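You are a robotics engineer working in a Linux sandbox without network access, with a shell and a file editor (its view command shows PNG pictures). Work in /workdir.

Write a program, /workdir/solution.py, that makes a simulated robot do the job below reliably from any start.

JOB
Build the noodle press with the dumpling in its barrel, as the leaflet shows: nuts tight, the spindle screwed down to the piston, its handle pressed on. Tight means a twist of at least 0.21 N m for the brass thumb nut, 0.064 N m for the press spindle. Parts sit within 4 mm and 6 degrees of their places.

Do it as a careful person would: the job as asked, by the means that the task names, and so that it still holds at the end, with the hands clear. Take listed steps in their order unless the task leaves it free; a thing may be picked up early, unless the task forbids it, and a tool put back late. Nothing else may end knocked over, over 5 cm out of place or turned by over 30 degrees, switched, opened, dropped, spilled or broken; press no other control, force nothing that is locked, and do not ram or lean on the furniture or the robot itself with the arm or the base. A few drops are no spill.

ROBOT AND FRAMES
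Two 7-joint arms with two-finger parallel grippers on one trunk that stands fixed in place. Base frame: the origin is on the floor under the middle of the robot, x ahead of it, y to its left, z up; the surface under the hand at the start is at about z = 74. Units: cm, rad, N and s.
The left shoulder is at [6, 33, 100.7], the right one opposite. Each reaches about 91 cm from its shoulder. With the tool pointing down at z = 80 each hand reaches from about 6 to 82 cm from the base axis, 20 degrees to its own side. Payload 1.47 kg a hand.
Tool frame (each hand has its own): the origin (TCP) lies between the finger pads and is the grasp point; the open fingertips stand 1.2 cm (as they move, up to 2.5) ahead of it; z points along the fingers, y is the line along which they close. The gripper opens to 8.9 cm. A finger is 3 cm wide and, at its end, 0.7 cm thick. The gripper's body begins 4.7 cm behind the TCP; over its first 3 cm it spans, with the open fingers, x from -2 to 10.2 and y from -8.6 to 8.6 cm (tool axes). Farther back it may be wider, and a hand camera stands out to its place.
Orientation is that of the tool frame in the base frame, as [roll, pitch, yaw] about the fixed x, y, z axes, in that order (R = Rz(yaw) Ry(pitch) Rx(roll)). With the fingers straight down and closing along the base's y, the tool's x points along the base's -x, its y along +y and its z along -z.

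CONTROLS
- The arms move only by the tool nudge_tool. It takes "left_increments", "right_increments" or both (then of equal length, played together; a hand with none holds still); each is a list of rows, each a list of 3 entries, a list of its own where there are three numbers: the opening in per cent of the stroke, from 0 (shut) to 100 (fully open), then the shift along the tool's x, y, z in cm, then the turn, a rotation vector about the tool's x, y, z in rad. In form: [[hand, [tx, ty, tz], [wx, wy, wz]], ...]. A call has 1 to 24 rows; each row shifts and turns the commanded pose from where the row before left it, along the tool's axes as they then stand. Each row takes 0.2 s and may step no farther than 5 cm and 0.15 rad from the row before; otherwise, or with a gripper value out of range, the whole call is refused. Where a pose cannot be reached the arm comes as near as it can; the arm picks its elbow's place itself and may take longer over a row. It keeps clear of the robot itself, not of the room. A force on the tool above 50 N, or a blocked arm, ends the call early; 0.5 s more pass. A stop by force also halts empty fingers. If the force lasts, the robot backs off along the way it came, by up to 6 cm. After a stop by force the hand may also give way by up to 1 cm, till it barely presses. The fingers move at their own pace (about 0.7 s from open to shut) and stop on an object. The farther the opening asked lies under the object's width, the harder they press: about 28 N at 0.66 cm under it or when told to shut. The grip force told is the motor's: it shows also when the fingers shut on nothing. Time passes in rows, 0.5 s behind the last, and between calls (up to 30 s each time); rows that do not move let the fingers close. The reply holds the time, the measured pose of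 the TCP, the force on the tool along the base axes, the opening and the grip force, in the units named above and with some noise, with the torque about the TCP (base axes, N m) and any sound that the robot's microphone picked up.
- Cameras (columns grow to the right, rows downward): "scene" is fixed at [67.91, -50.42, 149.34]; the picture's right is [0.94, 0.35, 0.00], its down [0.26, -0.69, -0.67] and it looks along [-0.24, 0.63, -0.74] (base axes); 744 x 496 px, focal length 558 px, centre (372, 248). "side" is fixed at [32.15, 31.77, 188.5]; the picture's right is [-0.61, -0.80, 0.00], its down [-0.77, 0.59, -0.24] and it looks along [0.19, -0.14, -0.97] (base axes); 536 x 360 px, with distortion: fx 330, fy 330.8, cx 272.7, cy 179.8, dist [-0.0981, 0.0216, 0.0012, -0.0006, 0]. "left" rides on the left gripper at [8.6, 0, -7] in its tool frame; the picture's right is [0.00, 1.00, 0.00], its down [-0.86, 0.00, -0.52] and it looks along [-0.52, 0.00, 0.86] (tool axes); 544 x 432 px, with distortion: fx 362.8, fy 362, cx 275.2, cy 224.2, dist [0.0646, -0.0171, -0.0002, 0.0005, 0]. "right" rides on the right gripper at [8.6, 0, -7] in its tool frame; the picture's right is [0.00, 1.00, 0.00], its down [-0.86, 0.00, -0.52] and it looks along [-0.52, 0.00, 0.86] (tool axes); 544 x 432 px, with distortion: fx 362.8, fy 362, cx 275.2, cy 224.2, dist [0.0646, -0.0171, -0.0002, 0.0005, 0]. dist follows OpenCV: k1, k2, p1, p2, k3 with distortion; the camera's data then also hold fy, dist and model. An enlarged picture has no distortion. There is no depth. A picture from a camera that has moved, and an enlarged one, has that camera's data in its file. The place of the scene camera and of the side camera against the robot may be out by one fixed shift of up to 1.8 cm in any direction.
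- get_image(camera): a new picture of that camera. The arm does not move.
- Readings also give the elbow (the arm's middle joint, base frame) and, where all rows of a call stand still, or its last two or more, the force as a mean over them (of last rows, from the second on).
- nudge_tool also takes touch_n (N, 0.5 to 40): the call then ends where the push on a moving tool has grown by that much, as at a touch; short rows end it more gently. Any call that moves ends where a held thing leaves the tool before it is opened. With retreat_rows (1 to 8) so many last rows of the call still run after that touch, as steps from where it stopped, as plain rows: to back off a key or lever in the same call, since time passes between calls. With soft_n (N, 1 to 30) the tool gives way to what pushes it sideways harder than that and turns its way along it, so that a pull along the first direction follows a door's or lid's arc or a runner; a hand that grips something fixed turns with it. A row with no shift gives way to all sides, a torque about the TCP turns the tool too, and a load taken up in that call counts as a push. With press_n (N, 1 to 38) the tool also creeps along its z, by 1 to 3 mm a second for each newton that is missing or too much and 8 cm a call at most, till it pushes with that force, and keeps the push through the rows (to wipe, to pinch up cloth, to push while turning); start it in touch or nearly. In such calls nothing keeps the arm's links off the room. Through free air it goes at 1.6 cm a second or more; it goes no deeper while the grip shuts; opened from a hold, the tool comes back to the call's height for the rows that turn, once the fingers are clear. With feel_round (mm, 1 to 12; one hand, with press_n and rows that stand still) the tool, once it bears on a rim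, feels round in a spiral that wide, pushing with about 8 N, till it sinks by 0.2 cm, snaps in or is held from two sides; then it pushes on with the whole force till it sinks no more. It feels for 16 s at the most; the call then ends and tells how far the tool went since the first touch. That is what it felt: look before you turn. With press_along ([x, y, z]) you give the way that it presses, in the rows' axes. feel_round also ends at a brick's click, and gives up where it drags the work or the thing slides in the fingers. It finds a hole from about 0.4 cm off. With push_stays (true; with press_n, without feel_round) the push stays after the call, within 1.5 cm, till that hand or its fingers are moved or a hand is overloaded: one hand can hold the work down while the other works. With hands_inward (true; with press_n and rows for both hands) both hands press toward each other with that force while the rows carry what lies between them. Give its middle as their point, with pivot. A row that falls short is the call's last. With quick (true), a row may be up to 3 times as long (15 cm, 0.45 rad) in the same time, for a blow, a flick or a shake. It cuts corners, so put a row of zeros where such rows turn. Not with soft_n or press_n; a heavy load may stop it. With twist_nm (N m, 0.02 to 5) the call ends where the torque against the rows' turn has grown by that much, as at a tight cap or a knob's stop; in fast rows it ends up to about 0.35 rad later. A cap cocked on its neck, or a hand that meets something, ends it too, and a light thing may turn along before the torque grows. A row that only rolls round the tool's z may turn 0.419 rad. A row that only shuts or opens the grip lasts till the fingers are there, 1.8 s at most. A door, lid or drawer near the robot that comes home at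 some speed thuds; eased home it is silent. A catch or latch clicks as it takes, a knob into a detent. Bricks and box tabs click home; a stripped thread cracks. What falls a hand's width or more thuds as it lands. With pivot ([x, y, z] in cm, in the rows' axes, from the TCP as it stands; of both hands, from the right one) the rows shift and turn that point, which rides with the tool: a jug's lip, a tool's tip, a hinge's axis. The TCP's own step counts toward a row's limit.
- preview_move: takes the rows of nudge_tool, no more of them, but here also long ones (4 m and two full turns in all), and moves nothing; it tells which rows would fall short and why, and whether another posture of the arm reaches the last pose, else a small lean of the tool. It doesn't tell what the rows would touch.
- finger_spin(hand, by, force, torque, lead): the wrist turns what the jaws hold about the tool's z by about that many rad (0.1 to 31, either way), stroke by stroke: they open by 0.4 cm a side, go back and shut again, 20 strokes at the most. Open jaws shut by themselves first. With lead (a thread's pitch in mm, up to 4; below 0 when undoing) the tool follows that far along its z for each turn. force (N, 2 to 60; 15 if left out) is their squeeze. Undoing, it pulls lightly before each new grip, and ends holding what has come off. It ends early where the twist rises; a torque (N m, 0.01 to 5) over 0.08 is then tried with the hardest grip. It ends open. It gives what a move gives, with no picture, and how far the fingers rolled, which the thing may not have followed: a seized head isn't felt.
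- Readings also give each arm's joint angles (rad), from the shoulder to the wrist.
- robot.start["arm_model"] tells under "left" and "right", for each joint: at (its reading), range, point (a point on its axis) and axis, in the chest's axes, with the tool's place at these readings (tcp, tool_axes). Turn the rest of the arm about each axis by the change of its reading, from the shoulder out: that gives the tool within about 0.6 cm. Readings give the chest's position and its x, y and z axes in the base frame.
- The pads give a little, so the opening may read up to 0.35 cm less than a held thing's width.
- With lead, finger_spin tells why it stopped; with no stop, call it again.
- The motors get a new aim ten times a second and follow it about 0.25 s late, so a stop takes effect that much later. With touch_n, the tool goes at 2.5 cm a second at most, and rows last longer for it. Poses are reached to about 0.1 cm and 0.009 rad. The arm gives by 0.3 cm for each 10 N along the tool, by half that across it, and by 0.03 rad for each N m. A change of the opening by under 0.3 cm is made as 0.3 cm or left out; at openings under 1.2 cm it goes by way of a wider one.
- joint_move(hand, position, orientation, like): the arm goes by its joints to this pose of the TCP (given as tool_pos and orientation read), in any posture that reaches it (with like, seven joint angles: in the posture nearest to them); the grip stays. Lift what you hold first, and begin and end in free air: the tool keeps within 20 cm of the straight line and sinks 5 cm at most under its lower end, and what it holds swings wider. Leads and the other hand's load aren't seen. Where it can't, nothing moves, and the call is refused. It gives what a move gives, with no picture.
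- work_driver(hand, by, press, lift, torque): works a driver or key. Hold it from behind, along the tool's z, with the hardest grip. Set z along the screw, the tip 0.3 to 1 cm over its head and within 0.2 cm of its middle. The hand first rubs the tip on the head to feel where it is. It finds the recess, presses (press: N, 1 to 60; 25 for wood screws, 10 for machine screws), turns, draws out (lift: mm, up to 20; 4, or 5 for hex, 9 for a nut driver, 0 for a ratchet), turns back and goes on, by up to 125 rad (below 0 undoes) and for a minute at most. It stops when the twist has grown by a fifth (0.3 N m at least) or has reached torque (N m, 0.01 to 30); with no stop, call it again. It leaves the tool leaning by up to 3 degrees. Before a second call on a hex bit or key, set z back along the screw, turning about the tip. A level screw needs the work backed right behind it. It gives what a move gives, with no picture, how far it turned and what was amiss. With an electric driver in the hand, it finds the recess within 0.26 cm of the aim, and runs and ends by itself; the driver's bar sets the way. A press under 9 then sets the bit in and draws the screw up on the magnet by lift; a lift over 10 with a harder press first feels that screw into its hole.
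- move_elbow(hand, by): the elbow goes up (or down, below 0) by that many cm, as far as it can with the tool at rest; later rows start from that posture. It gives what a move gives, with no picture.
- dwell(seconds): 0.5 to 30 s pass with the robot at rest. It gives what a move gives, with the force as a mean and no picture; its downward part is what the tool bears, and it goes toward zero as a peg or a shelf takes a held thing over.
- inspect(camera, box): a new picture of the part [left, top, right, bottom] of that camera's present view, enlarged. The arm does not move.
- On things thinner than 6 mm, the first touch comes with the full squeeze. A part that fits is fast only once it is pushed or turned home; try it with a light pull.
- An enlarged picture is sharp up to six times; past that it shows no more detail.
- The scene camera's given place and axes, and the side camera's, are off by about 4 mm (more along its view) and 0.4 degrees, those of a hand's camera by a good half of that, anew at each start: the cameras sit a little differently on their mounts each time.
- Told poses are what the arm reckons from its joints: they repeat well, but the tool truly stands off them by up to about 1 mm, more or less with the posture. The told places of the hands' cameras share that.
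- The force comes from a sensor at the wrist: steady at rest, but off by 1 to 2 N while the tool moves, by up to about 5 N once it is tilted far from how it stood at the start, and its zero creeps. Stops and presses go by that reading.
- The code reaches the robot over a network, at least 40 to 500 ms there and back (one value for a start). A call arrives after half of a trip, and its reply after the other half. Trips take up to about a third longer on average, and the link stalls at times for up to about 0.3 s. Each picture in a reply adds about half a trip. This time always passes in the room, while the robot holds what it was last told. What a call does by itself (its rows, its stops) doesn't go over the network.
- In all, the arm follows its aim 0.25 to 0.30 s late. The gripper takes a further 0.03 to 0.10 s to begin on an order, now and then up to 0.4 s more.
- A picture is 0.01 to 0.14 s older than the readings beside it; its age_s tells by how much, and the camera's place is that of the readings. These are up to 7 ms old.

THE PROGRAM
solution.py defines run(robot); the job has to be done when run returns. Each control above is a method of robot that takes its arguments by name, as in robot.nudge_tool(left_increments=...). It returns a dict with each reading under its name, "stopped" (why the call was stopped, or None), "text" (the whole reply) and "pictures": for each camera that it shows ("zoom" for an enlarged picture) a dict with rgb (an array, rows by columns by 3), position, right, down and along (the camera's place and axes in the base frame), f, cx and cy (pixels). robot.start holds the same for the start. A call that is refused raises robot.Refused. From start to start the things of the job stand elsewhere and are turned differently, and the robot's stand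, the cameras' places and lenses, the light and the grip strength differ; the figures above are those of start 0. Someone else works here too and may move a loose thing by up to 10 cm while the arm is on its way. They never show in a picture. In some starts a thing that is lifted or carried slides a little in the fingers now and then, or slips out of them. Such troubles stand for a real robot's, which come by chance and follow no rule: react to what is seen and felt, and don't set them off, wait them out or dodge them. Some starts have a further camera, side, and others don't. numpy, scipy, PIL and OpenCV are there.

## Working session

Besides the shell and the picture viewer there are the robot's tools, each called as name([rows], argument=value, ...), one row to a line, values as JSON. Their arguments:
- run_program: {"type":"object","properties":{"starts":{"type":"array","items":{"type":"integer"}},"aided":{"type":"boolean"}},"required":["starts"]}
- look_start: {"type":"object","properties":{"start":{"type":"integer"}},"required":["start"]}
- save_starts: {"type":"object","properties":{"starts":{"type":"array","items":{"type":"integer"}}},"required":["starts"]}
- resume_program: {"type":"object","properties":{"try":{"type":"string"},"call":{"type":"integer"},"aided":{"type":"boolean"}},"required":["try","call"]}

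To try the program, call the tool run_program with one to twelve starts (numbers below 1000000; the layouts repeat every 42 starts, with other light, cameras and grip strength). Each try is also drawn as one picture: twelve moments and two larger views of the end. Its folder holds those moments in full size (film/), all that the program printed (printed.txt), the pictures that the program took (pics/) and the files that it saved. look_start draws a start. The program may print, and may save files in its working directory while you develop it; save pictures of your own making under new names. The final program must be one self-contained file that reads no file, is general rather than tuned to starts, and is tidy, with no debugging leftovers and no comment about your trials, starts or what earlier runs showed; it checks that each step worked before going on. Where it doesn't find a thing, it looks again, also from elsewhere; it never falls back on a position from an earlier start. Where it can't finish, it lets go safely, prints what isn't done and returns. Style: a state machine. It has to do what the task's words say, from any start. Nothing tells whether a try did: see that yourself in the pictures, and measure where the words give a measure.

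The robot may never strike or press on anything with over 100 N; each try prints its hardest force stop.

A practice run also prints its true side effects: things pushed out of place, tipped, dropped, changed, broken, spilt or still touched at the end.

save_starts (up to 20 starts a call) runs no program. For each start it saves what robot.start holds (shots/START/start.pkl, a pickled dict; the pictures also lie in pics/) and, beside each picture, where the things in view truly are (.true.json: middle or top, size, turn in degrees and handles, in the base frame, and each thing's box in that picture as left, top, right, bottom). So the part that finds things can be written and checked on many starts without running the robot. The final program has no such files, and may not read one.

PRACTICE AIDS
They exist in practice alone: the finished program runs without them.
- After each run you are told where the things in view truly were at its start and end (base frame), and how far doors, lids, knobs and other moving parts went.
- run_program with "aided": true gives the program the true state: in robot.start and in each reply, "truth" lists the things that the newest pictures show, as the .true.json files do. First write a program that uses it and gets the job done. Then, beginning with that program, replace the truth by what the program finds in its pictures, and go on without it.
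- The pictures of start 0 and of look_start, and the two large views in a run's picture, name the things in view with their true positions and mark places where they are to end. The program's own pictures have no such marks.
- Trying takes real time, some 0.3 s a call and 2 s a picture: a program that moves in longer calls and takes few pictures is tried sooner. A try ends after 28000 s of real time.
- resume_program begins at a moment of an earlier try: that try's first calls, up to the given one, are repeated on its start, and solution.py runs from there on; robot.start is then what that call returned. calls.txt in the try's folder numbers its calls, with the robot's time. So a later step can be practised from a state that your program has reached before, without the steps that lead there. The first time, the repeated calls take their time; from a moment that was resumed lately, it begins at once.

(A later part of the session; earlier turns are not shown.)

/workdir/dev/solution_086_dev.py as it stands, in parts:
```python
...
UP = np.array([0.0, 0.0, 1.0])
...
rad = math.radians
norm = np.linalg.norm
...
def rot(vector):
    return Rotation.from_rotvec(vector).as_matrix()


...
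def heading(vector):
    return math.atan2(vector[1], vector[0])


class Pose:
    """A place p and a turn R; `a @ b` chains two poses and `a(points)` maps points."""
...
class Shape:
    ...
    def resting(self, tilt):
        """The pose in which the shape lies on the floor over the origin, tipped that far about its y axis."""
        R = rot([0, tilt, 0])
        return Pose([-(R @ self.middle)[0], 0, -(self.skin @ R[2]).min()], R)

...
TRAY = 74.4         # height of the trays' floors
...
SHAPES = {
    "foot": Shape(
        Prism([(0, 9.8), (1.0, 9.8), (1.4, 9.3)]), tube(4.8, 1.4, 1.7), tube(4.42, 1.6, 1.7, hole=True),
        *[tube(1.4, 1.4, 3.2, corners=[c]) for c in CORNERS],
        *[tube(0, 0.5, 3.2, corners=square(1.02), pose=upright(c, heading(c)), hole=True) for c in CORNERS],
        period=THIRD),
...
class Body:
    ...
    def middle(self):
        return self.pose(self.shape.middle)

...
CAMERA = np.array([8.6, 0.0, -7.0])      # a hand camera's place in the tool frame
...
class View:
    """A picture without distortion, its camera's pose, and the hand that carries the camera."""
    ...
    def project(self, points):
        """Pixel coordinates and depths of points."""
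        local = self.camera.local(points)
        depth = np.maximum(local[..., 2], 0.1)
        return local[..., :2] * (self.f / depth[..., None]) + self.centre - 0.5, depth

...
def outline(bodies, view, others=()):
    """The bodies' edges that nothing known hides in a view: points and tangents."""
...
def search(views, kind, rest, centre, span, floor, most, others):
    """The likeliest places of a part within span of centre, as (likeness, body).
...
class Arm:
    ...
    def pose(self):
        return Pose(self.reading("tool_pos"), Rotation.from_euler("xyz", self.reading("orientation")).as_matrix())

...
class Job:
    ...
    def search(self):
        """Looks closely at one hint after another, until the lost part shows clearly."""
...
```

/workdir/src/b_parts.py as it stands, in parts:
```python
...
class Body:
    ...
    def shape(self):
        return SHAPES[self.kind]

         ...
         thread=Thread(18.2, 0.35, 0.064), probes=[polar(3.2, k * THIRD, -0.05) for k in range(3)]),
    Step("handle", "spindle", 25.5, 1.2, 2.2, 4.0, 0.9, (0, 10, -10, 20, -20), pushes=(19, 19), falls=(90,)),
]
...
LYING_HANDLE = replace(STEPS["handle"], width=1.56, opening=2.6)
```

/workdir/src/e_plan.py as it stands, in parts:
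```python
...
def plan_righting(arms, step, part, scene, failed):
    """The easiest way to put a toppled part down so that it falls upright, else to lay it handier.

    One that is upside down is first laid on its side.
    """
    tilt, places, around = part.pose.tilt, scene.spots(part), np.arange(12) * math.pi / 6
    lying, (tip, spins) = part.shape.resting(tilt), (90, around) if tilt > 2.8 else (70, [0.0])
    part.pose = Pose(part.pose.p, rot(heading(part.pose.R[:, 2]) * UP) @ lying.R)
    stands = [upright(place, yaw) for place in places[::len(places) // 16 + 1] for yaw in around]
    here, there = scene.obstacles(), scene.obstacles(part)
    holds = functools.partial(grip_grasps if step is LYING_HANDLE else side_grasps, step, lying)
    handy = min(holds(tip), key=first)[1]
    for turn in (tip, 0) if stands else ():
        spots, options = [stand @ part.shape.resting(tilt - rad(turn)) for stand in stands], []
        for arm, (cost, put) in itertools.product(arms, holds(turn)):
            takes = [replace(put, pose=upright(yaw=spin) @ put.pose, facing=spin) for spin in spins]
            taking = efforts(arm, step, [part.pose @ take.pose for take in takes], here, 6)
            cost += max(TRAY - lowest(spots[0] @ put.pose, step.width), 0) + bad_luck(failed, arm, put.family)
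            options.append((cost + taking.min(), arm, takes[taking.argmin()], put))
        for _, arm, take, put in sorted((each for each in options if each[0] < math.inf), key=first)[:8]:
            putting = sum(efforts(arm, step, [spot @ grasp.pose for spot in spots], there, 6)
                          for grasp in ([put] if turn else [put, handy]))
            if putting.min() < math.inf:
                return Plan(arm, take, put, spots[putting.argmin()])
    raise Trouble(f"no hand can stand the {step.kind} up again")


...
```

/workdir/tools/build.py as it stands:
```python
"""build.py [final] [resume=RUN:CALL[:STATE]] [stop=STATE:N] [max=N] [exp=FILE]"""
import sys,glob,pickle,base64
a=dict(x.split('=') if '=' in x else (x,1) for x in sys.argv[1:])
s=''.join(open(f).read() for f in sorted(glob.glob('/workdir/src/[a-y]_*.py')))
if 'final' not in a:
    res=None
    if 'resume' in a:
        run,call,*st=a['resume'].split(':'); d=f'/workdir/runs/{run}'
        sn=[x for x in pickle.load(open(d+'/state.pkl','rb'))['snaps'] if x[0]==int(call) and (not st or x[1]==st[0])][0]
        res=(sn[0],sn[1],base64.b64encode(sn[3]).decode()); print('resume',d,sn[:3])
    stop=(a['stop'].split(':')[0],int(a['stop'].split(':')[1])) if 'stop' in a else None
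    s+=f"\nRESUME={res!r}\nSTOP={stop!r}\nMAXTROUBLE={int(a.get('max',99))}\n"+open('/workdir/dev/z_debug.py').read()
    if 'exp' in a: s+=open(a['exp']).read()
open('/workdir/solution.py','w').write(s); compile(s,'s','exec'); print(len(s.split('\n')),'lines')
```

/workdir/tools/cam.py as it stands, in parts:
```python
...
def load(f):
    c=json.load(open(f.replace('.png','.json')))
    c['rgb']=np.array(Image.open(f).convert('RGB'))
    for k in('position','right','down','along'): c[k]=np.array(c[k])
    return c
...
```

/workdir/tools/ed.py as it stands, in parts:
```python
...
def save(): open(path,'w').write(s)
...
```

```bash
cd /workdir && sed -n 330,671p src/f_job.py
```

```text
        for aside in asides:
            over = self.hover(1.1, aside)
            lifted = arm.pose + (over.p[2] - arm.pose.p[2]) * UP
            if abs(aside.yaw) > 0.1 and (clearance(points, over, arm.width) < 0.5 or arm.slack([over])[0] < 0):
                continue
            if not arm.follow([lifted, *arm.between(lifted, over), self.hover(0.5, aside)], touch_n=7):
                self.lower(max(self.step.entry - 0.9, 0) - 0.1, 5, 0.1)
                if self.step.kind == "leg" and not self.has_entered():
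                    self.wiggle(idle)
            self.check_hold()
            if self.has_entered():
                return True
        return False

    def seat(self):
        step, asides, idle = self.step, NEAR + WIDE, self.arm.reading("ft_force")
        if step.kind in ON_ALL_LEGS:
            asides = NEAR + [upright(yaw=-0.02), upright(yaw=0.02)] + WIDE
        elif step.kind == "leg" and self.failed.count(self.plan) % 2:   # its square peg may be turned
            asides = [aside @ upright(yaw=turn) for aside in NEAR[:4] for turn in (0, 0.39, 0.78, -0.78, -0.39)]
        self.link.heard.clear()
        if not self.feel_way(asides, idle):
            raise Trouble("it does not go in")
        if self.helper:
            self.lower(self.room_over(self.helper), 10, 0.2)
            self.relieve()
        for _ in range(3):
            if self.gap() > 1:
                self.lower(0.7, 10, 0.5)
        for depth, push in [(0.6 + push / 30, push) for push in step.pushes] or [(0, 4)]:
            self.lower(-depth, push, 0.1)
            if self.gap() < 0.25:
                break
        if not -0.45 < self.gap() < min(max(step.entry - 0.9, 0.45), 3.7):
            raise Trouble("it does not come to rest in its place")
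        if step.kind == "leg":
            self.free_peg()
        if step is not LAST_LEG:
            return State.RELEASE
        self.arm.give_way(idle)     # or the hand would hold it aslant
        return State.HOLD

    def free_peg(self):
        """Turns a leg's square peg to one end of its play and back to the middle, where it does not bind."""
        self.arm.follow([self.arm.swung(angle) + -0.2 * UP for angle in (0, 0.1, 0.1, 0.043, 0.043, 0.043)])

    def build_in(self):
        scene, part = self.scene, self.part
        part.pose = scene.place(self.step)
        if part.kind == "dumpling":
            part.pose.p[2] = scene.built("barrel")[0].pose.p[2]
        scene.loose.remove(part)
        scene.press.append(part)

    def release(self):
        self.arm.let_go(self.step)
        self.build_in()
        return State.CHECK

    def room_over(self, arm):
        """How near to its place the plate can come while that hand holds a leg."""
        return arm.pose.p[2] + 3.2 - self.scene.place(STEPS["plate"]).p[2]

    def hold(self):
        self.check_hold()
        if self.room_over(self.arm) > STEPS["plate"].entry - 1:     # the leg has slid, and too little of it is free
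            return State.RELEASE
        self.build_in()
        self.helper, self.scene.hands = self.arm, [Body("hand", self.arm.pose)]
        self.helper.load, self.arm = None, self.free_arms[0]
        return self.done()

    def relieve(self):
        """Takes the hand that holds the last leg, if one does, off it and out of the way."""
        if helper := self.helper:
            self.helper, self.scene.hands = None, []
            helper.let_go(LAST_LEG)
            self.park(helper)

    def inspect_press(self, aims):
        """Views of the press from where the hand sees the most of some points."""
        arm, stations = self.arm, itertools.product((24, 32), (0, 15, 30, -15), (0, 40, -40, 80, -80, 120, -120))
        tools = [arm.viewpoint(aims.mean(0), turn, lean, distance) for distance, lean, turn in stations]
        tools.sort(key=lambda tool: norm(tool.p - arm.pose.p) + 10 * abs(arm.turn(tool) - arm.turn(arm.pose)))
        return self.look_from(arm, lookout(arm, tools, aims, self.scene)) or [arm.look()]

    def is_snapped(self):
        return self.part.kind == "handle" and "snap" in self.link.heard

    def is_in_place(self, body, views):
        """Whether the views show a part upright in its place; a leg that they miss gets a second look."""
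        found, others = Body(body.kind, body.pose), [other for other in self.scene.bodies if other is not body]
        if body.kind == "leg":
            seen = follow_leaning(views, found, others) or follow_leaning(
                self.look_round(self.arm, body.middle, [(50, 0, 38), (-50, 0, 38)]), found, others)
            return seen > 0 and found.pose.tilt < 0.04
        fit(views, [Group([found], [0.3, 0.3, 0.3, 0.04, 0.04, 0])], 0.5, others)
        if max(likeness([view], [found], others) or 0 for view in views) < LIKELY:
            return False
        if body.kind == "dumpling":
            return is_pale(views[1:], found, in_brass=True)
        off = found.middle - body.middle
        return self.is_snapped() or (norm(off[:2]) < 0.39 and abs(off[2]) < 0.55 and found.pose.tilt < 0.09)

    def check(self):
        part, scene, legs = self.part, self.scene, self.scene.built("leg")
        crown = part.skin[part.shape.skin[:, 2] > part.shape.height - 0.1] + 0.1 * UP
        views = [self.arm.look(), *self.inspect_press(np.r_[crown, *[[leg.top + UP] * 4 for leg in legs]])]
        if not self.see_press(views):
            return State.FIND_PRESS
        for body in legs[::-1] if part.kind == "leg" else [part]:
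            if not self.is_in_place(body, views):
                self.part = body
                scene.press.remove(body)
                scene.loose.append(body)
                raise Trouble("it is not in its place")
        if self.step.thread:
            return State.SCREW
        return State.PRESS if part.kind == "handle" and not self.is_snapped() else self.done()

    def done(self):
        self.todo.pop(0)
        self.failed = []
        return State.CHOOSE

    # ------------------------------------------------------------------------ making it fast

    def screw(self):
        part, step, thread = self.part, self.step, self.step.thread
        seat, home = self.scene.press[0].pose.p[2] + np.array([step.seat, thread.home])
        start = part.pose + (seat - part.pose.p[2]) * UP
        arm, run = plan_strokes(self.arms, step, start, self.scene.obstacles(part))
        arm.grip(step.opening)
        self.travel(arm, run[0].near(part.pose))
        if not self.see_press([arm.look()]):
            return State.FIND_PRESS
        self.come_in(run[0])
        turned, seated, tight = 0.0, False, False
        while not tight:
            if turned > 70:
                raise Trouble("it does not get tight")
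            idle = arm.reading("ft_torque")[2]
            arm.grip(0)
            self.check_hold()
            before = arm.turn(arm.pose)
            if seated:
                seated, tight = False, self.withstands(idle + thread.tight + 0.07)
            else:   # pads that slide over a seated part's knurl do not always stop the stroke
                stopped = self.stroke(run, part.pose.p[2] - home < 1.2 * thread.pitch)
                seated = stopped or arm.reading("ft_torque")[2] > idle + 0.06 or part.pose.p[2] <= home
            angle = before - arm.turn(arm.pose)
            turned += angle
            part.pose.p[2] = max(home, part.pose.p[2] - angle * thread.pitch / (2 * math.pi))
            if not tight:
                arm.grip(step.opening)
                self.swing_back(run)
        if part.pose.p[2] - home > 0.4 * (seat - home):
            raise Trouble("it jams before it is down")
        arm.let_go(step)
        part.pose.p[2] = home
        return self.done()

    def stroke(self, run, slowly):
        """Turns the held part clockwise as far as the wrist goes; tells whether the twist stopped it."""
        arm, thread, span = self.arm, self.step.thread, rad(15) * (len(run) - 1)
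        sink, twist = -(0.1 + span * thread.pitch / (4 * math.pi)) * UP, thread.tight + 0.13
        if run[0].lean:
            poses = [self.part.pose @ grasp.pose + sink for grasp in run]
            return arm.follow([pose for a, b in zip([arm.pose, *poses], poses) for pose in arm.between(a, b)],
                              twist_nm=twist)
        count = math.ceil(span / (0.13 if slowly else 0.3))
        arm.nudge([(sink @ arm.pose.R, STILL)])
        return arm.nudge([(STILL, span / count * UP)] * count, twist_nm=twist)

    def withstands(self, twist):
        """Turns the held part on by small steps; tells whether the twist, read at rest, gets that high."""
        arm, axis = self.arm, upright(self.part.pose.p)
        step = arm.pose.inverse() @ axis @ upright(yaw=-0.1) @ axis.inverse() @ arm.pose
        for _ in range(9):
            arm.nudge([(step.p, rotvec(step.R))])
            if arm.reading("ft_torque")[2] >= twist:
                return True
        return False

    def swing_back(self, run):
        """Brings the open fingers back to the start of a stroke."""
        arm, poses = self.arm, [self.part.pose @ grasp.pose for grasp in reversed(run)]
        if run[0].lean:
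            arm.move(*[pose for pose in poses[:-1] if arm.turn(pose) > arm.turn(arm.pose)], poses[-1])
        else:
            angle = arm.turn(poses[-1]) - arm.turn(arm.pose)
            count = max(1, math.ceil(angle / 0.4))
            arm.nudge([(STILL, -angle / count * UP)] * count)
            arm.follow([poses[-1]])

    def press(self):
        """Presses on the handle's hub with the shut fingers until it snaps on."""
        arm, tools = self.arm, [self.part.pose @ grasp.pose for grasp in grasps(self.step, (0, 10, -10, 20, -20))]
        tools = [Pose(self.part.top + 1.5 * UP - fingertip(0) * tool.R[:, 2], tool.R) for tool in tools]
        arm.grip(0)
        self.travel(arm, next((tool for tool, slack in zip(tools, arm.slack(tools)) if slack > 0), tools[0]))
        if arm.creep(-2.3 * UP, 6, 0.1):
            for force in (22, 30, 38):
                if not self.is_snapped():
                    arm.press_down(force, [arm.pose] * 12)
        arm.move(arm.pose + 4 * UP)
        arm.grip(self.step.opening)
        if not self.is_snapped():
            raise Trouble("it does not snap on")
        return State.CHECK

    # ----------------------------------------------------------------------------- trouble

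    def recover(self):
        arm, part, step, scene = self.arm, self.part, self.step, self.scene
        if len(self.failed) > 3:
            self.relieve()
        over = arm.load and norm((part.pose.p - scene.place(step).p)[:2]) < 1.5
        if arm.load and self.is_held():
            if over and self.gap() < step.entry + 3:
                arm.move(arm.pose + (step.entry + 3.5 - self.gap()) * UP, step=0.8)
            if len(self.failed) > PATIENCE:
                return State.GIVE_UP
            if not step.probes and self.failed.count(self.plan) > 1 or over and step.kind in ON_ALL_LEGS:
                self.plan = Plan(arm, self.plan.take, self.plan.take, self.origin)
            return State.PUT_DOWN if self.plan.spot else State.GAUGE if step.probes and over else State.ALIGN
        if over:
            return State.RELEASE
        if arm.load:
            arm.load, part.pose = None, upright([*part.pose.p[:2], TRAY], part.pose.yaw)
        if clearance(scene.obstacles(), arm.pose, arm.width) < SAFE:
            arm.let_go(step)
        if len(self.failed) > PATIENCE:
            return State.GIVE_UP
        return State.CHECK if part in scene.press else State.SEARCH

    def search(self):
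        """Looks closely at one hint after another, until the lost part shows clearly."""
        best = (LIKELY, None)
        for spot in self.hints():
            best = max([best, *self.sightings(self.look_closely(spot), spot, 3)], key=first)
            if best[0] > CLEAR:
                break
        if not best[1]:
            raise Trouble("it is nowhere to be seen")
        self.part.pose = best[1].pose
        return State.CHOOSE

    def searcher(self, spot):
        """The arm that is nearest to a spot, with its fingers out of the picture."""
        arm = min(self.free_arms, key=lambda arm: norm(spot - arm.shoulder))
        arm.grip(STROKE)
        return arm

    def hints(self):
        """Spots where the lost part may be: round where it was last, then round the trays and the press."""
        part, scene, tried = self.part, self.scene, []
        for pose, span in [(part.pose, 16), *((each.pose, 26) for each in scene.trays + scene.press[:1])]:
            centre = np.array([*pose.p[:2], TRAY])
            views = self.look_round(self.searcher(centre), centre, [(70, 10, 42), (-70, 10, 42), (0, 30, 40)])
            found = sorted(self.sightings(views, centre, span), key=first, reverse=True)
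            spots = [body.middle for score, body in found if score > FAINT]
            if part.kind == "nut":
                spots[:0] = brassy_spots(views, centre, span, [body for body in scene.bodies if body is not part])
            fresh = (spot for spot in spots if all(norm(spot - other) > 2.5 for other in tried))
            for spot in itertools.islice(fresh, 3):
                tried.append(spot)
                yield spot

    def look_closely(self, spot):
        """Views of a spot from two sides, from as near as the part's size and the things round it allow."""
        arm, shape, views = self.searcher(spot), self.part.shape, []
        near, aims = 15 + max(2 * shape.radius, shape.height), spot + [polar(1, angle, 0.5) for angle in range(6)]
        for side in (1, -1):
            stations = itertools.product((0, 6, 14), (0, 15, 30, -15), (50, 20, 90, 130))
            tools = [arm.viewpoint(spot, side * turn, lean, near + more) for more, lean, turn in stations]
            views += self.look_from(arm, lookout(arm, tools, aims, self.scene))
        return views

    def sightings(self, views, centre, span):
        """Where the lost part may be round centre, standing, lying, propped up or stuck: (likeness, body)."""
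        part, scene, found = self.part, self.scene, []
        scene.loose.remove(part)
        for rest in (upright(yaw=part.pose.yaw), *(part.shape.resting(rad(tilt)) for tilt in self.step.falls)):
            for flat, body in search(views, part.kind, rest, centre, (span, span), scene.floor, 5, scene.bodies):
                askew = Body(part.kind, body.pose)
                propped = follow_leaning(views, askew, scene.bodies) and follow_leaning(views, askew, scene.bodies)
                doubt = 0.05 * body.is_toppled + (propped > flat) * np.clip(scene.sunk(askew) - 0.1, 0, 0.2)
                score, body = max((flat, body), (propped - 0.05, askew), key=first)
                if scene.is_free(body, -0.5 if score > 0.6 else -0.1):
                    found.append((score - doubt, body))
        stuck = Body(part.kind, part.pose)
        if (score := follow_leaning(views, stuck, scene.bodies)) > CLEAR:
            found.append((score, stuck))
        scene.loose.append(part)
        return found

    def find_press(self):
        scene = self.scene
        views = self.look_round(self.arm, scene.press[0].pose.p, [(0, 20, 48), (60, 10, 48), (-60, 10, 48)])
        for step, count in ((0.8, 15), (0.4, 3)):
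            self.see_press(views, step, count)
        raise Trouble("the press has been moved" if self.see_press(views) else "the press is nowhere to be seen")

    def gauge(self):
        arm, step, place = self.arm, self.step, self.scene.place(self.step)
        arm.hold = self.plan.take.pose.inverse()
        points, spots = self.scene.obstacles(arm.load), [place @ Pose(probe) for probe in step.probes]
        spot = max(spots, key=lambda spot: clearance(points, self.plan.tool(spot), arm.width))
        self.travel(arm, self.plan.tool(spot) + (step.entry + 3.5) * UP)
        if not arm.creep(-(step.entry + 5) * UP, 5, 0.12):
            raise Trouble("its lower end meets nothing")
        self.check_hold()
        arm.load.pose = arm.load.pose + (spot.p[2] - arm.load.pose.p[2]) * UP
        arm.take(arm.load)
        arm.move(arm.pose + (step.entry + 3.5) * UP)
        return State.ALIGN

    # ----------------------------------------------------------------------------- the end

    def finish(self):
        print("The noodle press is built.")
        for arm in self.arms:
            self.park(arm)
        return State.END

    def give_up(self):
        print("Not done:", ", ".join(step.kind for step in self.todo))
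        self.relieve()
        arm = self.arm
        if arm and arm.load:
            with contextlib.suppress(Trouble):
                self.travel(arm, self.origin @ arm.hold.inverse() + 4.5 * UP)
            arm.creep((TABLE - 0.5 - arm.load.pose.p[2]) * UP, 5, 0.2)
            arm.let_go(self.step)
        for arm in self.arms:
            self.park(arm)
        return State.END


def run(robot):
    Job(robot).run()
```

```bash
cd /workdir && sed -n 1,100p src/b_parts.py && grep -n "def resting" -A12 src/*.py
```

```text
# ------------------------------------------------------------------------------- parts

TABLE = 74.0        # height of the table's top
TRAY = 74.4         # height of the trays' floors
RIM = 75.4          # height of the trays' rims
LEG_CIRCLE = 7.2    # from the press's axis to its legs
DISH_WALL = 0.64    # how far from its axis the fingers lie on the dish's wall
CORNERS = [polar(LEG_CIRCLE, k * THIRD) for k in range(3)]


def tube(radius, z0, z1, **rest):
    return Prism([(z0, radius), (z1, radius)], **rest)


def square(side):
    return [polar(side / math.sqrt(2), (k + 0.5) * math.pi / 2) for k in range(4)]


def fingertip(width):
    """How far the fingertips stand ahead of the TCP at an opening."""
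    return math.sqrt(5.5 ** 2 - (width / 2 - 0.9) ** 2) - 3.0


def hand_boxes(width):
    """The hand as boxes in the tool frame, [lowest corner, highest corner]; fingers first."""
    end, half = fingertip(width), width / 2
    knuckle = min(half + 5.3, 0.27 * width + 6.2)
    finger = [[(-1.5, half, end - 1), (1.5, half + 0.7, end)],
              [(-1.5, half, end - 4.2), (1.5, half + 1.5, end - 1)],
              [(-1.2, half + 0.3, end - 6), (1.2, half + 2.8, end - 3.0)],
              [(-0.7, half + 1, end - 10), (0.7, knuckle, end - 5.5)]]
    mirrored = [[(lo[0], -hi[1], lo[2]), (hi[0], -lo[1], hi[2])] for lo, hi in finger]
    return np.array(finger + mirrored + [
        [(-2.6, -5.1, -8), (2.6, 5.1, -4.7)], [(-3.6, -5.1, -16), (3.6, 5.1, -8)],
        [(-5.5, -1.6, -12), (-3.2, 1.6, -8.4)], [(-5, -5, -30), (5, 5, -16)],
        [(3.6, -0.5, -13), (7.1, 0.5, -10)], [(7.1, -0.5, -12), (8.5, 0.5, -9)],
        [(7.6, -1.2, -10), (11, 1.2, -6.7)]], float)


SHAPES = {
    "foot": Shape(
        Prism([(0, 9.8), (1.0, 9.8), (1.4, 9.3)]), tube(4.8, 1.4, 1.7), tube(4.42, 1.6, 1.7, hole=True),
        *[tube(1.4, 1.4, 3.2, corners=[c]) for c in CORNERS],
        *[tube(0, 0.5, 3.2, corners=square(1.02), pose=upright(c, heading(c)), hole=True) for c in CORNERS],
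        period=THIRD),
    "dish": Shape(Prism([(0, 4.2), (1.7, 5.2)]), Prism([(0.25, 4.0), (1.7, 5.05)], hole=True)),
    "leg": Shape(
        tube(0, 0, 1.7, corners=square(1.0)), tube(0.83, 1.7, 7.68), Prism([(7.68, 0.39), (19.9, 0.39)])),
    "plate": Shape(
        tube(1.6, 0, 0.8, corners=CORNERS), tube(3.07, 0, 0.8, hole=True),
        *[tube(0.44, 0, 0.8, corners=[c], hole=True) for c in CORNERS], period=THIRD),
    "cup": Shape(tube(3.01, 0, 2.38), tube(3.49, 0.8, 1.0), tube(2.74, 0.42, 2.38, hole=True)),
    "barrel": Shape(tube(2.68, 0, 6.18), tube(2.39, 0, 6.18, hole=True)),
    "dumpling": Shape(
        Prism([(0, 1.3), (0.1, 1.7), (0.4, 2.0), (0.8, 2.1), (2.6, 2.1), (3.0, 2.0), (3.3, 1.7), (3.4, 1.3)]),
        smooth=True),
    "piston": Shape(tube(2.3, 0, 1.2), tube(0.79, 1.2, 5.15)),
    "sleeve": Shape(tube(0.79, 0, 9.48), tube(0.44, 0, 9.48, hole=True)),
    "yoke": Shape(
        *[tube(1.25, 0, 0.8, corners=[(0, 0, 0), c]) for c in CORNERS], tube(1.68, 0, 1.95),
        tube(0.7, 0, 1.95, hole=True), *[tube(0.44, 0, 0.8, corners=[c], hole=True) for c in CORNERS],
        period=THIRD),
    "nut": Shape(tube(0.75, 0, 0.42), tube(1.35, 0.42, 1.38), tube(0.44, 0, 1.38, hole=True)),
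    "spindle": Shape(tube(0.65, 0, 6.05), tube(1.46, 6.05, 7.25), tube(0.49, 7.25, 8.5)),
    "handle": Shape(
        tube(1.08, 0, 2.47),
        *[tube(radius, start, end, pose=Pose(1.75 * UP, rot([side * math.pi / 2, 0, 0])))
          for side in (-1, 1) for radius, start, end in ((0.37, 0.5, 3.1), (0.78, 3.0, 7.5))],
        period=math.pi),
    "holder": Shape(tube(1.3, 0, 2.0)),
    "pin": Shape(tube(0.4, 0, 2.0)),
    "hand": Shape(*[tube(0, z0, z1, corners=[(x0, y0), (x1, y0), (x1, y1), (x0, y1)])
                    for (x0, y0, z0), (x1, y1, z1) in hand_boxes(0.8)]),
}
STANDS = {"leg": "holder", "spindle": "holder", "sleeve": "pin"}    # what keeps the slim parts upright on the tray


@dataclass(eq=False)
class Body:
    """A part and where it is believed to be."""
    kind: str
    pose: Pose

    @property
    def shape(self):
        return SHAPES[self.kind]

    @property
    def middle(self):
        return self.pose(self.shape.middle)

    @property
    def top(self):
        return self.pose(self.shape.height * UP)

    @property
    def skin(self):
        return self.pose(self.shape.skin)
src/a_geometry.py:184:    def resting(self, tilt):
src/a_geometry.py-185-        """The pose in which the shape lies on the floor over the origin, tipped that far about its y axis."""
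src/a_geometry.py-186-        R = rot([0, tilt, 0])
src/a_geometry.py-187-        return Pose([-(R @ self.middle)[0], 0, -(self.skin @ R[2]).min()], R)
src/a_geometry.py-188-
src/a_geometry.py-189-    def hides(self, points, eye, through=False):
src/a_geometry.py-190-        """Which points the shape hides from eye (with through: also which it stands behind)."""
src/a_geometry.py-191-        rays = eye - points
src/a_geometry.py-192-        rays /= norm(rays, axis=1, keepdims=True)
src/a_geometry.py-193-        steps = np.r_[0.06:0.7:0.12, 0.8:4:0.25, 4:max(self.height, self.radius) + 4:0.5]
src/a_geometry.py-194-        steps = np.r_[steps, -steps[:16]] if through else steps
src/a_geometry.py-195-        return self.distance(points[:, None] + steps[:, None] * rays[:, None]).min(1) < -0.012
src/a_geometry.py-196-
```

```bash
cd /workdir && python3 - <<'E'
import re
p='src/e_plan.py'; s=open(p).read()
old='''    lying, (tip, spins) = part.shape.resting(tilt), (90, around) if tilt > 2.8 else (70, [0.0])
    part.pose = Pose(part.pose.p, rot(heading(part.pose.R[:, 2]) * UP) @ lying.R)
'''
new='''    lying, flipped = part.shape.resting(tilt), tilt > 2.8
    tip, spins = (90, around) if flipped and step is not LYING_HANDLE else (70, [0.0])
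    part.pose = Pose(part.pose.p, rot(heading(part.pose.R[:, 0 if flipped else 2]) * UP) @ lying.R)
'''
assert old in s; open(p,'w').write(s.replace(old,new))
p='src/b_parts.py'; s=open(p).read()
old='pushes=(19, 19), falls=(90,)),'; assert old in s
open(p,'w').write(s.replace(old,'pushes=(19, 19), falls=(90, 180)),'))
E
ls runs | tail -4; ls runs/086*/pics | head -80; grep -n "sightings\|DROP\|->" runs/086*/printed.txt | head -60; grep -n "^def search" -A45 src/c_vision.py; grep -n "LIKELY =\|CLEAR =\|FAINT =\|FAINT," src/*.py | head
```

```text
083_start203
084_start197
085_start184
086_start184
174_left.json
174_left.png
177_left.json
177_left.png
179_left.json
179_left.png
185_left.json
185_left.png
188_left.json
188_left.png
194_left.json
194_left.png
196_left.json
196_left.png
199_left.json
199_left.png
201_left.json
201_left.png
211_left.json
211_left.png
213_left.json
213_left.png
216_left.json
216_left.png
219_left.json
219_left.png
221_left.json
221_left.png
225_left.json
225_left.png
227_left.json
227_left.png
229_left.json
229_left.png
234_right.json
234_right.png
236_right.json
236_right.png
238_right.json
238_right.png
244_left.json
244_left.png
246_left.json
246_left.png
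248_left.json
248_left.png
251_left.json
251_left.png
254_left.json
254_left.png
260_left.json
260_left.png
268_left.json
268_left.png
270_left.json
270_left.png
274_left.json
274_left.png
280_left.json
280_left.png
282_left.json
282_left.png
285_left.json
285_left.png
288_left.json
288_left.png
290_left.json
290_left.png
297_left.json
297_left.png
299_left.json
299_left.png
301_left.json
301_left.png
305_right.json
305_right.png
308_right.json
308_right.png
310_right.json
310_right.png
1:DROP 0 at [61.4 42.  80.3] (call 171)
2:     sightings span 16 (8 s): [(np.float64(0.41), [64.4, 34.9, 75.4], 90, 95), (np.float64(0.14), [68.8, 35.9, 75.4], 90, 75), (np.float64(0.09), [63.2, 31.2, 75.0], 90, -128)]
3:     sightings span 3 (7 s): [(np.float64(0.41), [64.4, 34.9, 75.4], 90, 94), (np.float64(0.24), [64.7, 35.0, 75.6], 0, 0), (np.float64(0.22), [64.2, 36.3, 75.4], 90, -82)]
4:     sightings span 26 (7 s): [(np.float64(0.44), [64.4, 34.8, 75.4], 90, 95), (np.float64(0.1), [77.9, 26.8, 75.2], 0, 0), (np.float64(0.06), [38.1, 46.5, 75.2], 0, 0)]
5:     sightings span 26 (7 s): [(np.float64(0.06), [76.8, -30.7, 75.6], 0, 0), (np.float64(0.05), [66.0, 14.5, 76.4], 90, 148)]
6:     sightings span 26 (7 s): [(np.float64(0.23), [64.4, 34.8, 75.4], 90, 92), (np.float64(0.08), [74.6, -1.3, 75.4], 90, 0), (np.float64(0.02), [42.6, 42.0, 75.2], 0, 0)]
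8:   -> HELD upright 2.2 (call 230)
9:DROP 1 at [53.6 44.2 78.2] (call 234)
10:     sightings span 16 (8 s): [(np.float64(0.39), [56.9, 42.0, 75.4], 90, -35), (np.float64(0.21), [57.0, 41.9, 75.6], 0, 0), (np.float64(0.12), [66.4, 56.7, 75.6], 0, 0)]
11:     sightings span 3 (6 s): [(np.float64(0.43), [56.9, 42.1, 75.4], 90, -35), (np.float64(0.27), [56.9, 42.0, 75.6], 0, 0), (np.float64(0.16), [57.9, 43.9, 75.6], 0, 0)]
12:     sightings span 26 (9 s): [(np.float64(0.3), [57.0, 42.0, 75.6], 0, 0), (np.float64(0.12), [57.4, 44.1, 75.6], 0, 0), (np.float64(0.06), [38.9, 46.3, 75.2], 0, 0)]
13:     sightings span 26 (7 s): [(np.float64(0.08), [52.6, 15.4, 76.4], 90, -155), (np.float64(0.08), [66.0, 14.6, 76.4], 90, 148)]
14:     sightings span 26 (9 s): [(np.float64(0.25), [57.1, 41.9, 75.9], 11, 137), (np.float64(0.05), [75.5, -0.1, 75.4], 90, 18), (np.float64(0.04), [42.4, 42.0, 75.2], 0, 0)]
18:     sightings span 16 (7 s): [(np.float64(0.34), [54.7, 41.8, 75.4], 90, -90), (np.float64(0.12), [55.1, 42.4, 75.6], 0, 0), (np.float64(0.1), [62.8, 55.5, 75.6], 0, 0)]
19:     sightings span 3 (8 s): [(np.float64(0.4), [54.7, 41.9, 75.4], 90, -88), (np.float64(0.28), [54.7, 40.6, 75.4], 90, 90), (np.float64(0.1), [54.7, 41.2, 75.1], 1, -156)]
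20:     sightings span 26 (9 s): [(np.float64(0.06), [35.4, 49.1, 75.0], 90, 134), (np.float64(0.06), [55.0, 41.5, 75.3], 12, -116), (np.float64(0.03), [35.4, 45.6, 75.0], 90, 122)]
21:     sightings span 26 (7 s): [(np.float64(0.08), [66.0, 14.6, 76.4], 90, 148), (np.float64(0.06), [52.6, 15.3, 76.4], 90, -155)]
22:     sightings span 26 (8 s): [(np.float64(0.41), [54.7, 41.9, 75.5], 93, -88), (np.float64(0.18), [54.6, 39.6, 75.4], 90, 79), (np.float64(-0.04), [37.1, 43.8, 75.0], 90, -143)]
24:   -> HELD upright 2.2 (call 355)
25:DROP 2 at [57.5 46.4 79.4] (call 359)
26:     sightings span 16 (8 s): [(np.float64(0.31), [49.3, 52.0, 75.4], 90, 133), (np.float64(0.22), [49.1, 52.1, 75.6], 0, 0), (np.float64(0.08), [66.5, 57.5, 75.6], 0, 0)]
27:     sightings span 3 (7 s): [(np.float64(0.29), [49.3, 52.1, 75.6], 0, 0), (np.float64(0.26), [48.6, 52.7, 75.4], 90, -48), (np.float64(0.13), [49.5, 51.7, 75.4], 90, 137)]
28:     sightings span 26 (6 s): [(np.float64(0.36), [49.2, 52.0, 75.6], 0, 0), (np.float64(0.09), [38.1, 46.3, 75.2], 0, 0), (np.float64(0.07), [40.4, 31.2, 75.2], 0, 0)]
29:     sightings span 26 (8 s): [(np.float64(0.05), [52.0, 15.5, 76.6], 80, -171), (np.float64(0.02), [66.5, 15.4, 76.4], 90, -21)]
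30:     sightings span 26 (5 s): [(np.float64(0.11), [74.6, 0.1, 75.4], 90, -1), (np.float64(0.06), [37.5, 43.4, 75.0], 90, -144), (np.float64(0.04), [73.9, 46.2, 75.4], 90, -9)]
33:     sightings span 16 (8 s): [(np.float64(0.4), [49.2, 52.1, 75.6], 0, 0), (np.float64(0.3), [49.3, 52.0, 75.4], 90, 132), (np.float64(0.11), [66.8, 57.2, 75.6], 0, 0)]
34:     sightings span 3 (7 s): [(np.float64(0.29), [49.3, 51.9, 75.6], 0, 0), (np.float64(0.25), [48.6, 52.7, 75.4], 90, -48), (np.float64(0.11), [47.5, 53.1, 75.4], 90, -36)]
35:     sightings span 26 (8 s): [(np.float64(0.36), [49.2, 52.0, 75.6], 0, 0), (np.float64(0.12), [38.2, 46.6, 75.2], 0, 0), (np.float64(0.09), [40.5, 31.0, 75.2], 0, 0)]
36:     sightings span 26 (7 s): [(np.float64(0.05), [66.4, 15.5, 76.4], 90, -19), (np.float64(0.05), [51.9, 15.5, 76.6], 81, -170)]
37:     sightings span 26 (7 s): [(np.float64(0.02), [36.1, 43.4, 75.0], 90, 41)]
39:   -> FAILED 8.89 (call 436)
351:def search(views, kind, rest, centre, span, floor, most, others):
352-    """The likeliest places of a part within span of centre, as (likeness, body).
353-
354-    The part rests in pose `rest` on floor(places), which is not a number where it cannot be.
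355-    """
356-    shape = SHAPES[kind]
357-    period = shape.period if abs(rest.R[2, 2]) > 0.99 else 2 * math.pi
358-    size = norm(rest(shape.skin)[:, :2], axis=1).max()
359-    step = min(max(0.4, size / 8), 1.0, min(span) / 15)
360-    places, found = grid(centre, span, step, 0).reshape(-1, 3), []
361-    places[:, 2] = floor(places)
362-    places = places[~np.isnan(places[:, 2])]
363-    yaws = np.arange(0, period, step / size) if period else [0.0]
364-    scores = grid_scores(views, kind, rest, places, yaws, step)
365-    while len(found) < most and scores.max(initial=0) > 0.08:
366-        at, turn = np.unravel_index(scores.argmax(), scores.shape)
367-        scores[norm(places - places[at], axis=1) < 1.5] = 0
368-        near = grid(places[at], (step, step), step / 3, places[at, 2]).reshape(-1, 3)
369-        turns = yaws[turn] + np.linspace(-1, 1, 7) * step / size if period else yaws
370-        fine = grid_scores(views, kind, rest, near, turns, step / 2)
371-        at, turn = np.unravel_index(fine.argmax(), fine.shape)
372-        body = Body(kind, upright(near[at], turns[turn]) @ rest)
373-        seeing = [view for view in views if view.shows(body.middle)]
374-        if kind == "foot":
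375-            fit(seeing, [Group([body], [0.5, 0.5, 0, 0, 0, 0])], 0.5, others)
376-            body.pose = upright(body.pose.p, socket_yaw(views, body))
377-        fit(seeing, [Group([body], [0.5, 0.5, 0, 0, 0, 0.1 * bool(period)])], 0.4, others)
378-        score = likeness(seeing, [body], others) or 0.0
379-        found.append((score if kind != "dumpling" or is_pale(seeing, body) else 0.0, body))
380-    return found
381-
382-
383-class Tray:
384-    """The rectangle of a blue tray."""
385-
386-    def __init__(self, corners):
387-        self.pose = upright([*corners.mean(0), 0], wrap(heading(corners[1] - corners[0]), math.pi / 2))
388-        self.half = np.abs(self.pose.local(np.c_[corners, np.zeros(4)])).mean(0)[:2]
389-        x, y = self.half - 0.45
390-        self.rim = self.pose(tube(0, 0, 0, corners=[(x, y), (-x, y), (-x, -y), (x, -y)]).ring(RIM, 0, 0.5)[0])
391-
392-    def depth(self, points):
393-        """How far inside the tray points lie."""
394-        return (self.half - np.abs(self.pose.local(points)[..., :2])).min(-1)
395-
396-
src/c_vision.py:7:FAINT, LIKELY, CLEAR = 0.27, 0.36, 0.45  # the likeness of a part that may be there, that is, and that is in plain view
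src/c_vision.py:249:    start, best = [body.pose for body in bodies], (FAINT, None)
```

```bash
cd /workdir && cat > tools/h086.py <<'E'
import glob,pickle,json,numpy as np,cv2,sys
from PIL import Image
exec(''.join(open(f).read() for f in sorted(glob.glob('/workdir/src/[a-y]_*.py'))))
np.set_printoptions(suppress=True,precision=2)
D='/workdir/runs/086_start184/'
L=pickle.load(open(D+'state.pkl','rb'))['looks']
files=sorted(glob.glob(D+'pics/*.png'))
print(len(L),len(files)); print([l['n'] for l in L]); print([f.split('/')[-1][:-4] for f in files]); print(L[0].keys())
E
python3 tools/h086.py; cat runs/086_start184/pics/174_left.json | head -c 600
```

```text
94 95
[143, 145, 150, 153, 158, 160, 163, 165, 174, 176, 178, 181, 183, 186, 188, 190, 194, 196, 198, 203, 205, 207, 210, 212, 218, 225, 227, 231, 237, 239, 241, 244, 246, 252, 254, 256, 260, 262, 264, 268, 270, 272, 279, 281, 286, 292, 295, 297, 299, 302, 304, 310, 312, 314, 318, 320, 322, 327, 329, 331, 337, 339, 344, 350, 352, 356, 363, 365, 367, 370, 372, 375, 377, 379, 383, 385, 387, 393, 395, 397, 400, 402, 404, 407, 409, 412, 414, 416, 422, 424, 426, 432, 434, 436]
['174_left', '177_left', '179_left', '185_left', '188_left', '194_left', '196_left', '199_left', '201_left', '211_left', '213_left', '216_left', '219_left', '221_left', '225_left', '227_left', '229_left', '234_right', '236_right', '238_right', '244_left', '246_left', '248_left', '251_left', '254_left', '260_left', '268_left', '270_left', '274_left', '280_left', '282_left', '285_left', '288_left', '290_left', '297_left', '299_left', '301_left', '305_right', '308_right', '310_right', '314_left', '316_left', '318_left', '326_left', '328_left', '333_left', '340_left', '343_left', '345_left', '347_left', '350_left', '352_left', '359_left', '361_left',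 '363_left', '367_right', '370_right', '372_right', '377_left', '379_left', '381_left', '388_left', '390_left', '395_left', '401_left', '403_left', '407_left', '415_left', '417_left', '419_left', '422_left', '424_left', '428_left', '430_left', '432_left', '436_right', '438_right', '440_right', '447_left', '449_left', '451_left', '454_left', '456_left', '458_left', '461_left', '463_left', '467_left', '469_left', '471_left', '477_right', '479_right', '481_right', '488_left', '490_left', '492_left']
dict_keys(['n', 'pic', 'hand', 'state', 'job', 'p', 'R', 'width', 'truth'])
{"position": [66.3, 10.16, 105.93], "right": [-0.8071, -0.5904, 0.0042], "down": [-0.5019, 0.6896, 0.5221], "along": [-0.3111, 0.4192, -0.8529], "f": 362.8, "cx": 275.2, "cy": 224.2, "fy": 362.0, "dist": [0.0646, -0.0171, -0.0002, 0.0005, 0], "model": "radial", "age_s": 0.029}
```

```bash
cd /workdir && cat >> tools/h086.py <<'E'
def view(n):
    i=[l['n'] for l in L].index(n); l=L[i]; f=files[i+1]
    pic=json.load(open(f[:-3]+'json')); pic['rgb']=np.array(Image.open(f).convert('RGB'))
    tool=Pose(l['p'],l['R']); assert norm(tool(CAMERA)-pic['position'])<1,(n,f)
    return View(pic,tool,l['width'],np.zeros(6))
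sh=SHAPES['handle']
for name,ns,c,span in (('side',(181,183),(64.4,34.9),3),('flip',(244,246),(56.9,42),3),('side',(302,304),(54.7,41.9),3),('flip',(370,372),(49.3,52),3),('flip far',(363,365,367),(52,50),16),('flip far',(237,239,241),(54,44),16),('up',(225,227),None,3),('up',(350,352),None,3),('up',(163,165),None,3)):
    vs=[view(n) for n in ns]
    if c is None: c=L[[l['n'] for l in L].index(ns[-1])]['p'][:2]
    out=[]
    for t in (0,90,180):
        f=sorted(search(vs,'handle',sh.resting(rad(t)),c,(span,span),lambda p:np.full(len(p),TRAY),3,[]),key=first,reverse=True)
        out.append((t,round(float(f[0][0]),2),f[0][1].middle.round(1).tolist()) if f else (t,None))
    print(name,ns,out,flush=True)
E
sed -i 's/^print(len(L).*$//' tools/h086.py; time python3 tools/h086.py
```

```text
side (181, 183) [(0, 0.17, [63.0, 35.1, 75.6]), (90, 0.43, [64.3, 34.8, 75.4]), (180, 0.26, [64.3, 35.6, 75.6])]
flip (244, 246) [(0, 0.26, [56.8, 42.0, 75.6]), (90, 0.43, [56.9, 42.0, 75.4]), (180, 0.37, [56.8, 42.0, 75.6])]
side (302, 304) [(0, 0.24, [55.0, 41.4, 75.6]), (90, 0.4, [54.8, 41.8, 75.4]), (180, 0.28, [54.8, 41.4, 75.6])]
flip (370, 372) [(0, 0.28, [49.3, 51.9, 75.6]), (90, 0.3, [48.7, 52.7, 75.4]), (180, 0.34, [49.4, 51.8, 75.6])]
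flip far (363, 365, 367) [(0, 0.41, [49.1, 52.0, 75.6]), (90, 0.31, [49.2, 51.9, 75.4]), (180, 0.47, [48.9, 52.2, 75.6])]
flip far (237, 239, 241) [(0, 0.42, [57.2, 41.7, 75.6]), (90, 0.42, [56.8, 42.0, 75.4]), (180, 0.46, [57.1, 41.7, 75.6])]
up (225, 227) [(0, 0.63, [52.6, 45.0, 75.6]), (90, 0.36, [51.9, 44.8, 75.4]), (180, 0.38, [52.5, 45.0, 75.6])]
up (350, 352) [(0, 0.55, [52.7, 42.5, 75.6]), (90, 0.3, [52.1, 42.2, 75.4]), (180, 0.31, [52.7, 42.5, 75.6])]
up (163, 165) [(0, 0.61, [71.2, 41.5, 75.6]), (90, 0.28, [71.8, 41.0, 75.4]), (180, 0.37, [71.3, 41.4, 75.6])]
real	0m35.884s
user	0m35.507s
sys	0m0.136s
```

```bash
cd /workdir && python3 - <<'E'
s=open('tools/h086.py').read()
s=s[:s.index("for name,ns,c,span")]+'''
from PIL import ImageDraw
rows=[]
for ns,c in (((244,246),(56.9,42)),((370,372),(49.3,52))):
    vs=[view(n) for n in ns]
    b=max(search(vs,'handle',sh.resting(rad(180)),c,(3,3),lambda p:np.full(len(p),TRAY),3,[]),key=first)[1]
    ims=[]
    for v in vs:
        pts,_=outline([b],v,[]); px,_=v.project(pts); c=v.project(b.middle)[0].astype(int)
        im=Image.fromarray(v.rgb.astype(np.uint8)).crop((c[0]-100,c[1]-100,c[0]+100,c[1]+100)).resize((600,600),Image.BICUBIC); d=ImageDraw.Draw(im)
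        for x,y in (px-c+100.5)*3: d.ellipse((x-1,y-1,x+1,y+1),fill=(0,255,0))
        ims.append(np.array(im))
    rows.append(np.hstack(ims))
Image.fromarray(np.vstack(rows)).save('/tmp/o1.png')
'''
open('tools/h086b.py','w').write(s)
E
python3 tools/h086b.py
```

```text
(no output)
```

View /tmp/o1.png

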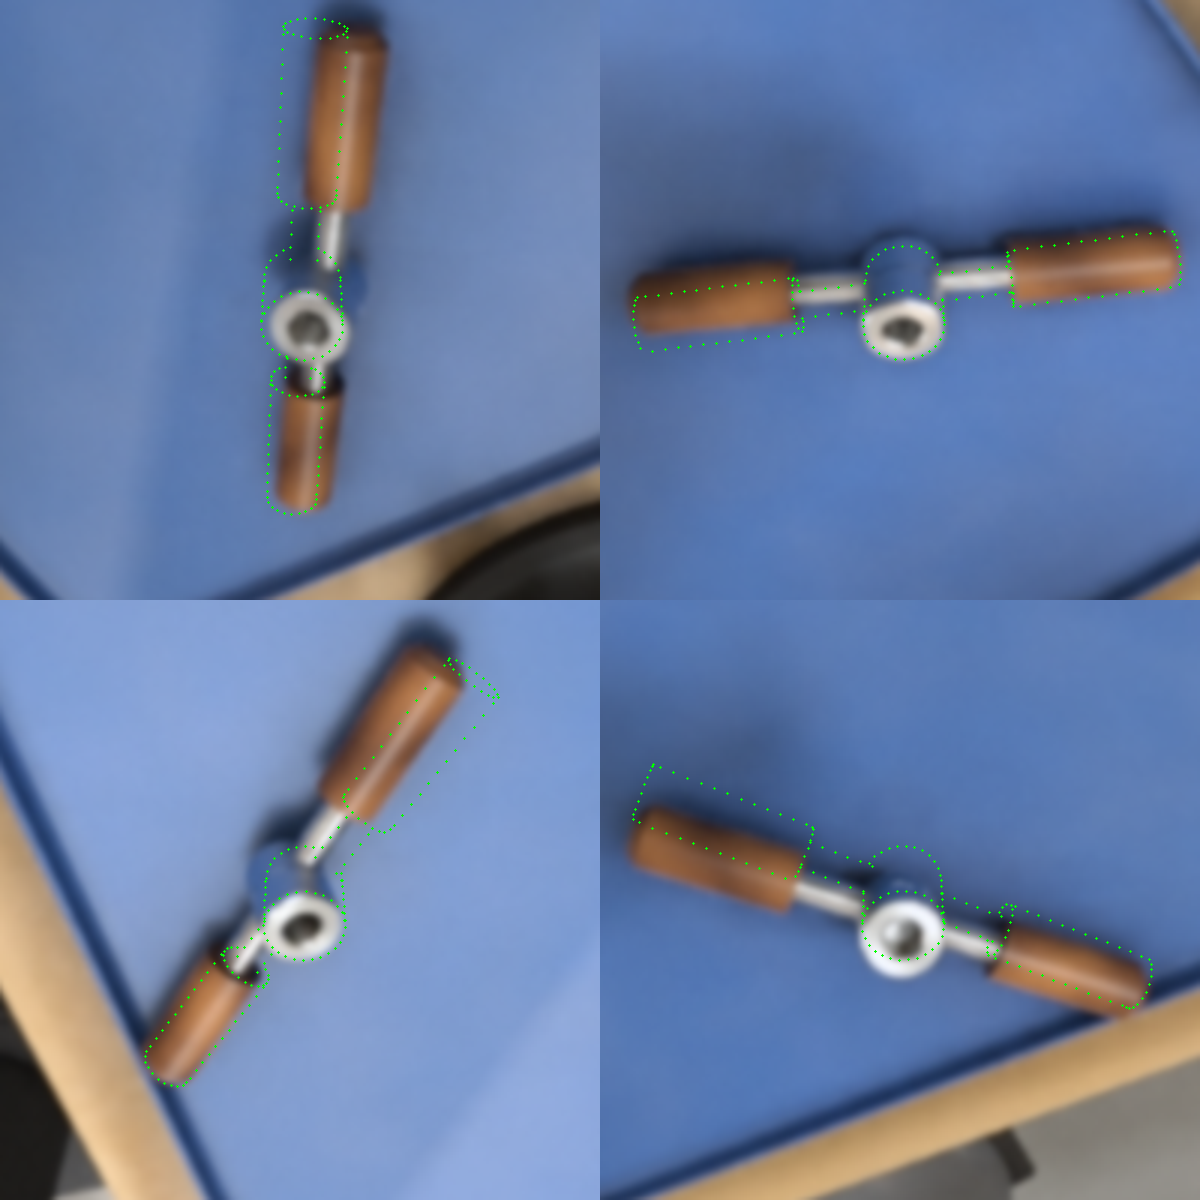

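```bash
cd /workdir && sed -i 's/for t in (0,90,180):/for t in map(int,sys.argv[1:]):/' tools/h086.py && sed -i 's/out.append((t,round(float(f\[0\]\[0\]),2),f\[0\]\[1\].middle.round(1).tolist())/out.append((t,round(float(f[0][0]),2),round(heading(f[0][1].pose.R[:,2])*57.3))/' tools/h086.py && (python3 tools/h086.py 150 156 161 > /tmp/a.txt & python3 tools/h086.py 166 171 96 > /tmp/b.txt; wait; cat /tmp/a.txt /tmp/b.txt)
```

```text
side (181, 183) [(150, 0.33, 95), (156, 0.35, 94), (161, 0.32, 94)]
flip (244, 246) [(150, 0.43, -35), (156, 0.49, -35), (161, 0.56, -35)]
side (302, 304) [(150, 0.31, -89), (156, 0.32, -89), (161, 0.34, -88)]
flip (370, 372) [(150, 0.4, 133), (156, 0.44, 133), (161, 0.38, 135)]
flip far (363, 365, 367) [(150, 0.36, 134), (156, 0.43, 131), (161, 0.51, 133)]
flip far (237, 239, 241) [(150, 0.39, -30), (156, 0.35, 136), (161, 0.5, -35)]
up (225, 227) [(150, 0.34, 67), (156, 0.34, 63), (161, 0.31, 66)]
up (350, 352) [(150, 0.29, 86), (156, 0.32, -96), (161, 0.31, 86)]
up (163, 165) [(150, 0.19, 170), (156, 0.21, 173), (161, 0.24, 173)]
side (181, 183) [(166, 0.33, 95), (171, 0.29, 95), (96, 0.44, 94)]
flip (244, 246) [(166, 0.58, -35), (171, 0.53, -35), (96, 0.39, -35)]
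side (302, 304) [(166, 0.31, -88), (171, 0.29, 91), (96, 0.38, -88)]
flip (370, 372) [(166, 0.51, 133), (171, 0.48, 133), (96, 0.31, -48)]
flip far (363, 365, 367) [(166, 0.51, 133), (171, 0.35, -38), (96, 0.23, -143)]
flip far (237, 239, 241) [(166, 0.32, 145), (171, 0.49, -35), (96, 0.4, -35)]
up (225, 227) [(166, 0.32, -110), (171, 0.37, -113), (96, 0.38, 65)]
up (350, 352) [(166, 0.24, -97), (171, 0.21, -94), (96, 0.36, 84)]
up (163, 165) [(166, 0.31, 4), (171, 0.29, 164), (96, 0.32, -180)]
```

```bash
cd /workdir && python3 - <<'E'
p='src/e_plan.py'; s=open(p).read()
old='''    lying, flipped = part.shape.resting(tilt), tilt > 2.8
    tip, spins = (90, around) if flipped and step is not LYING_HANDLE else (70, [0.0])
    part.pose = Pose(part.pose.p, rot(heading(part.pose.R[:, 0 if flipped else 2]) * UP) @ lying.R)
'''
new='''    lying, is_round = part.shape.resting(tilt), step is not LYING_HANDLE
    tip, spins = (90, around) if is_round and tilt > 2.8 else (70, [0.0])
    if is_round:
        part.pose = Pose(part.pose.p, rot(heading(part.pose.R[:, 2]) * UP) @ lying.R)
'''
assert old in s; s=s.replace(old,new)
old='grip_grasps if step is LYING_HANDLE else side_grasps'; assert old in s
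s=s.replace(old,'side_grasps if is_round else grip_grasps')
open(p,'w').write(s)
p='src/b_parts.py'; s=open(p).read()
old='pushes=(19, 19), falls=(90, 180)),'; assert old in s
open(p,'w').write(s.replace(old,'pushes=(19, 19), falls=(90, 166)),'))
E
python3 tools/build.py resume=077_start184:140:CHOOSE exp=dev/x19.py max=1
```

```text
resume /workdir/runs/077_start184 (140, 'CHOOSE', 'cup')
2112 lines
```

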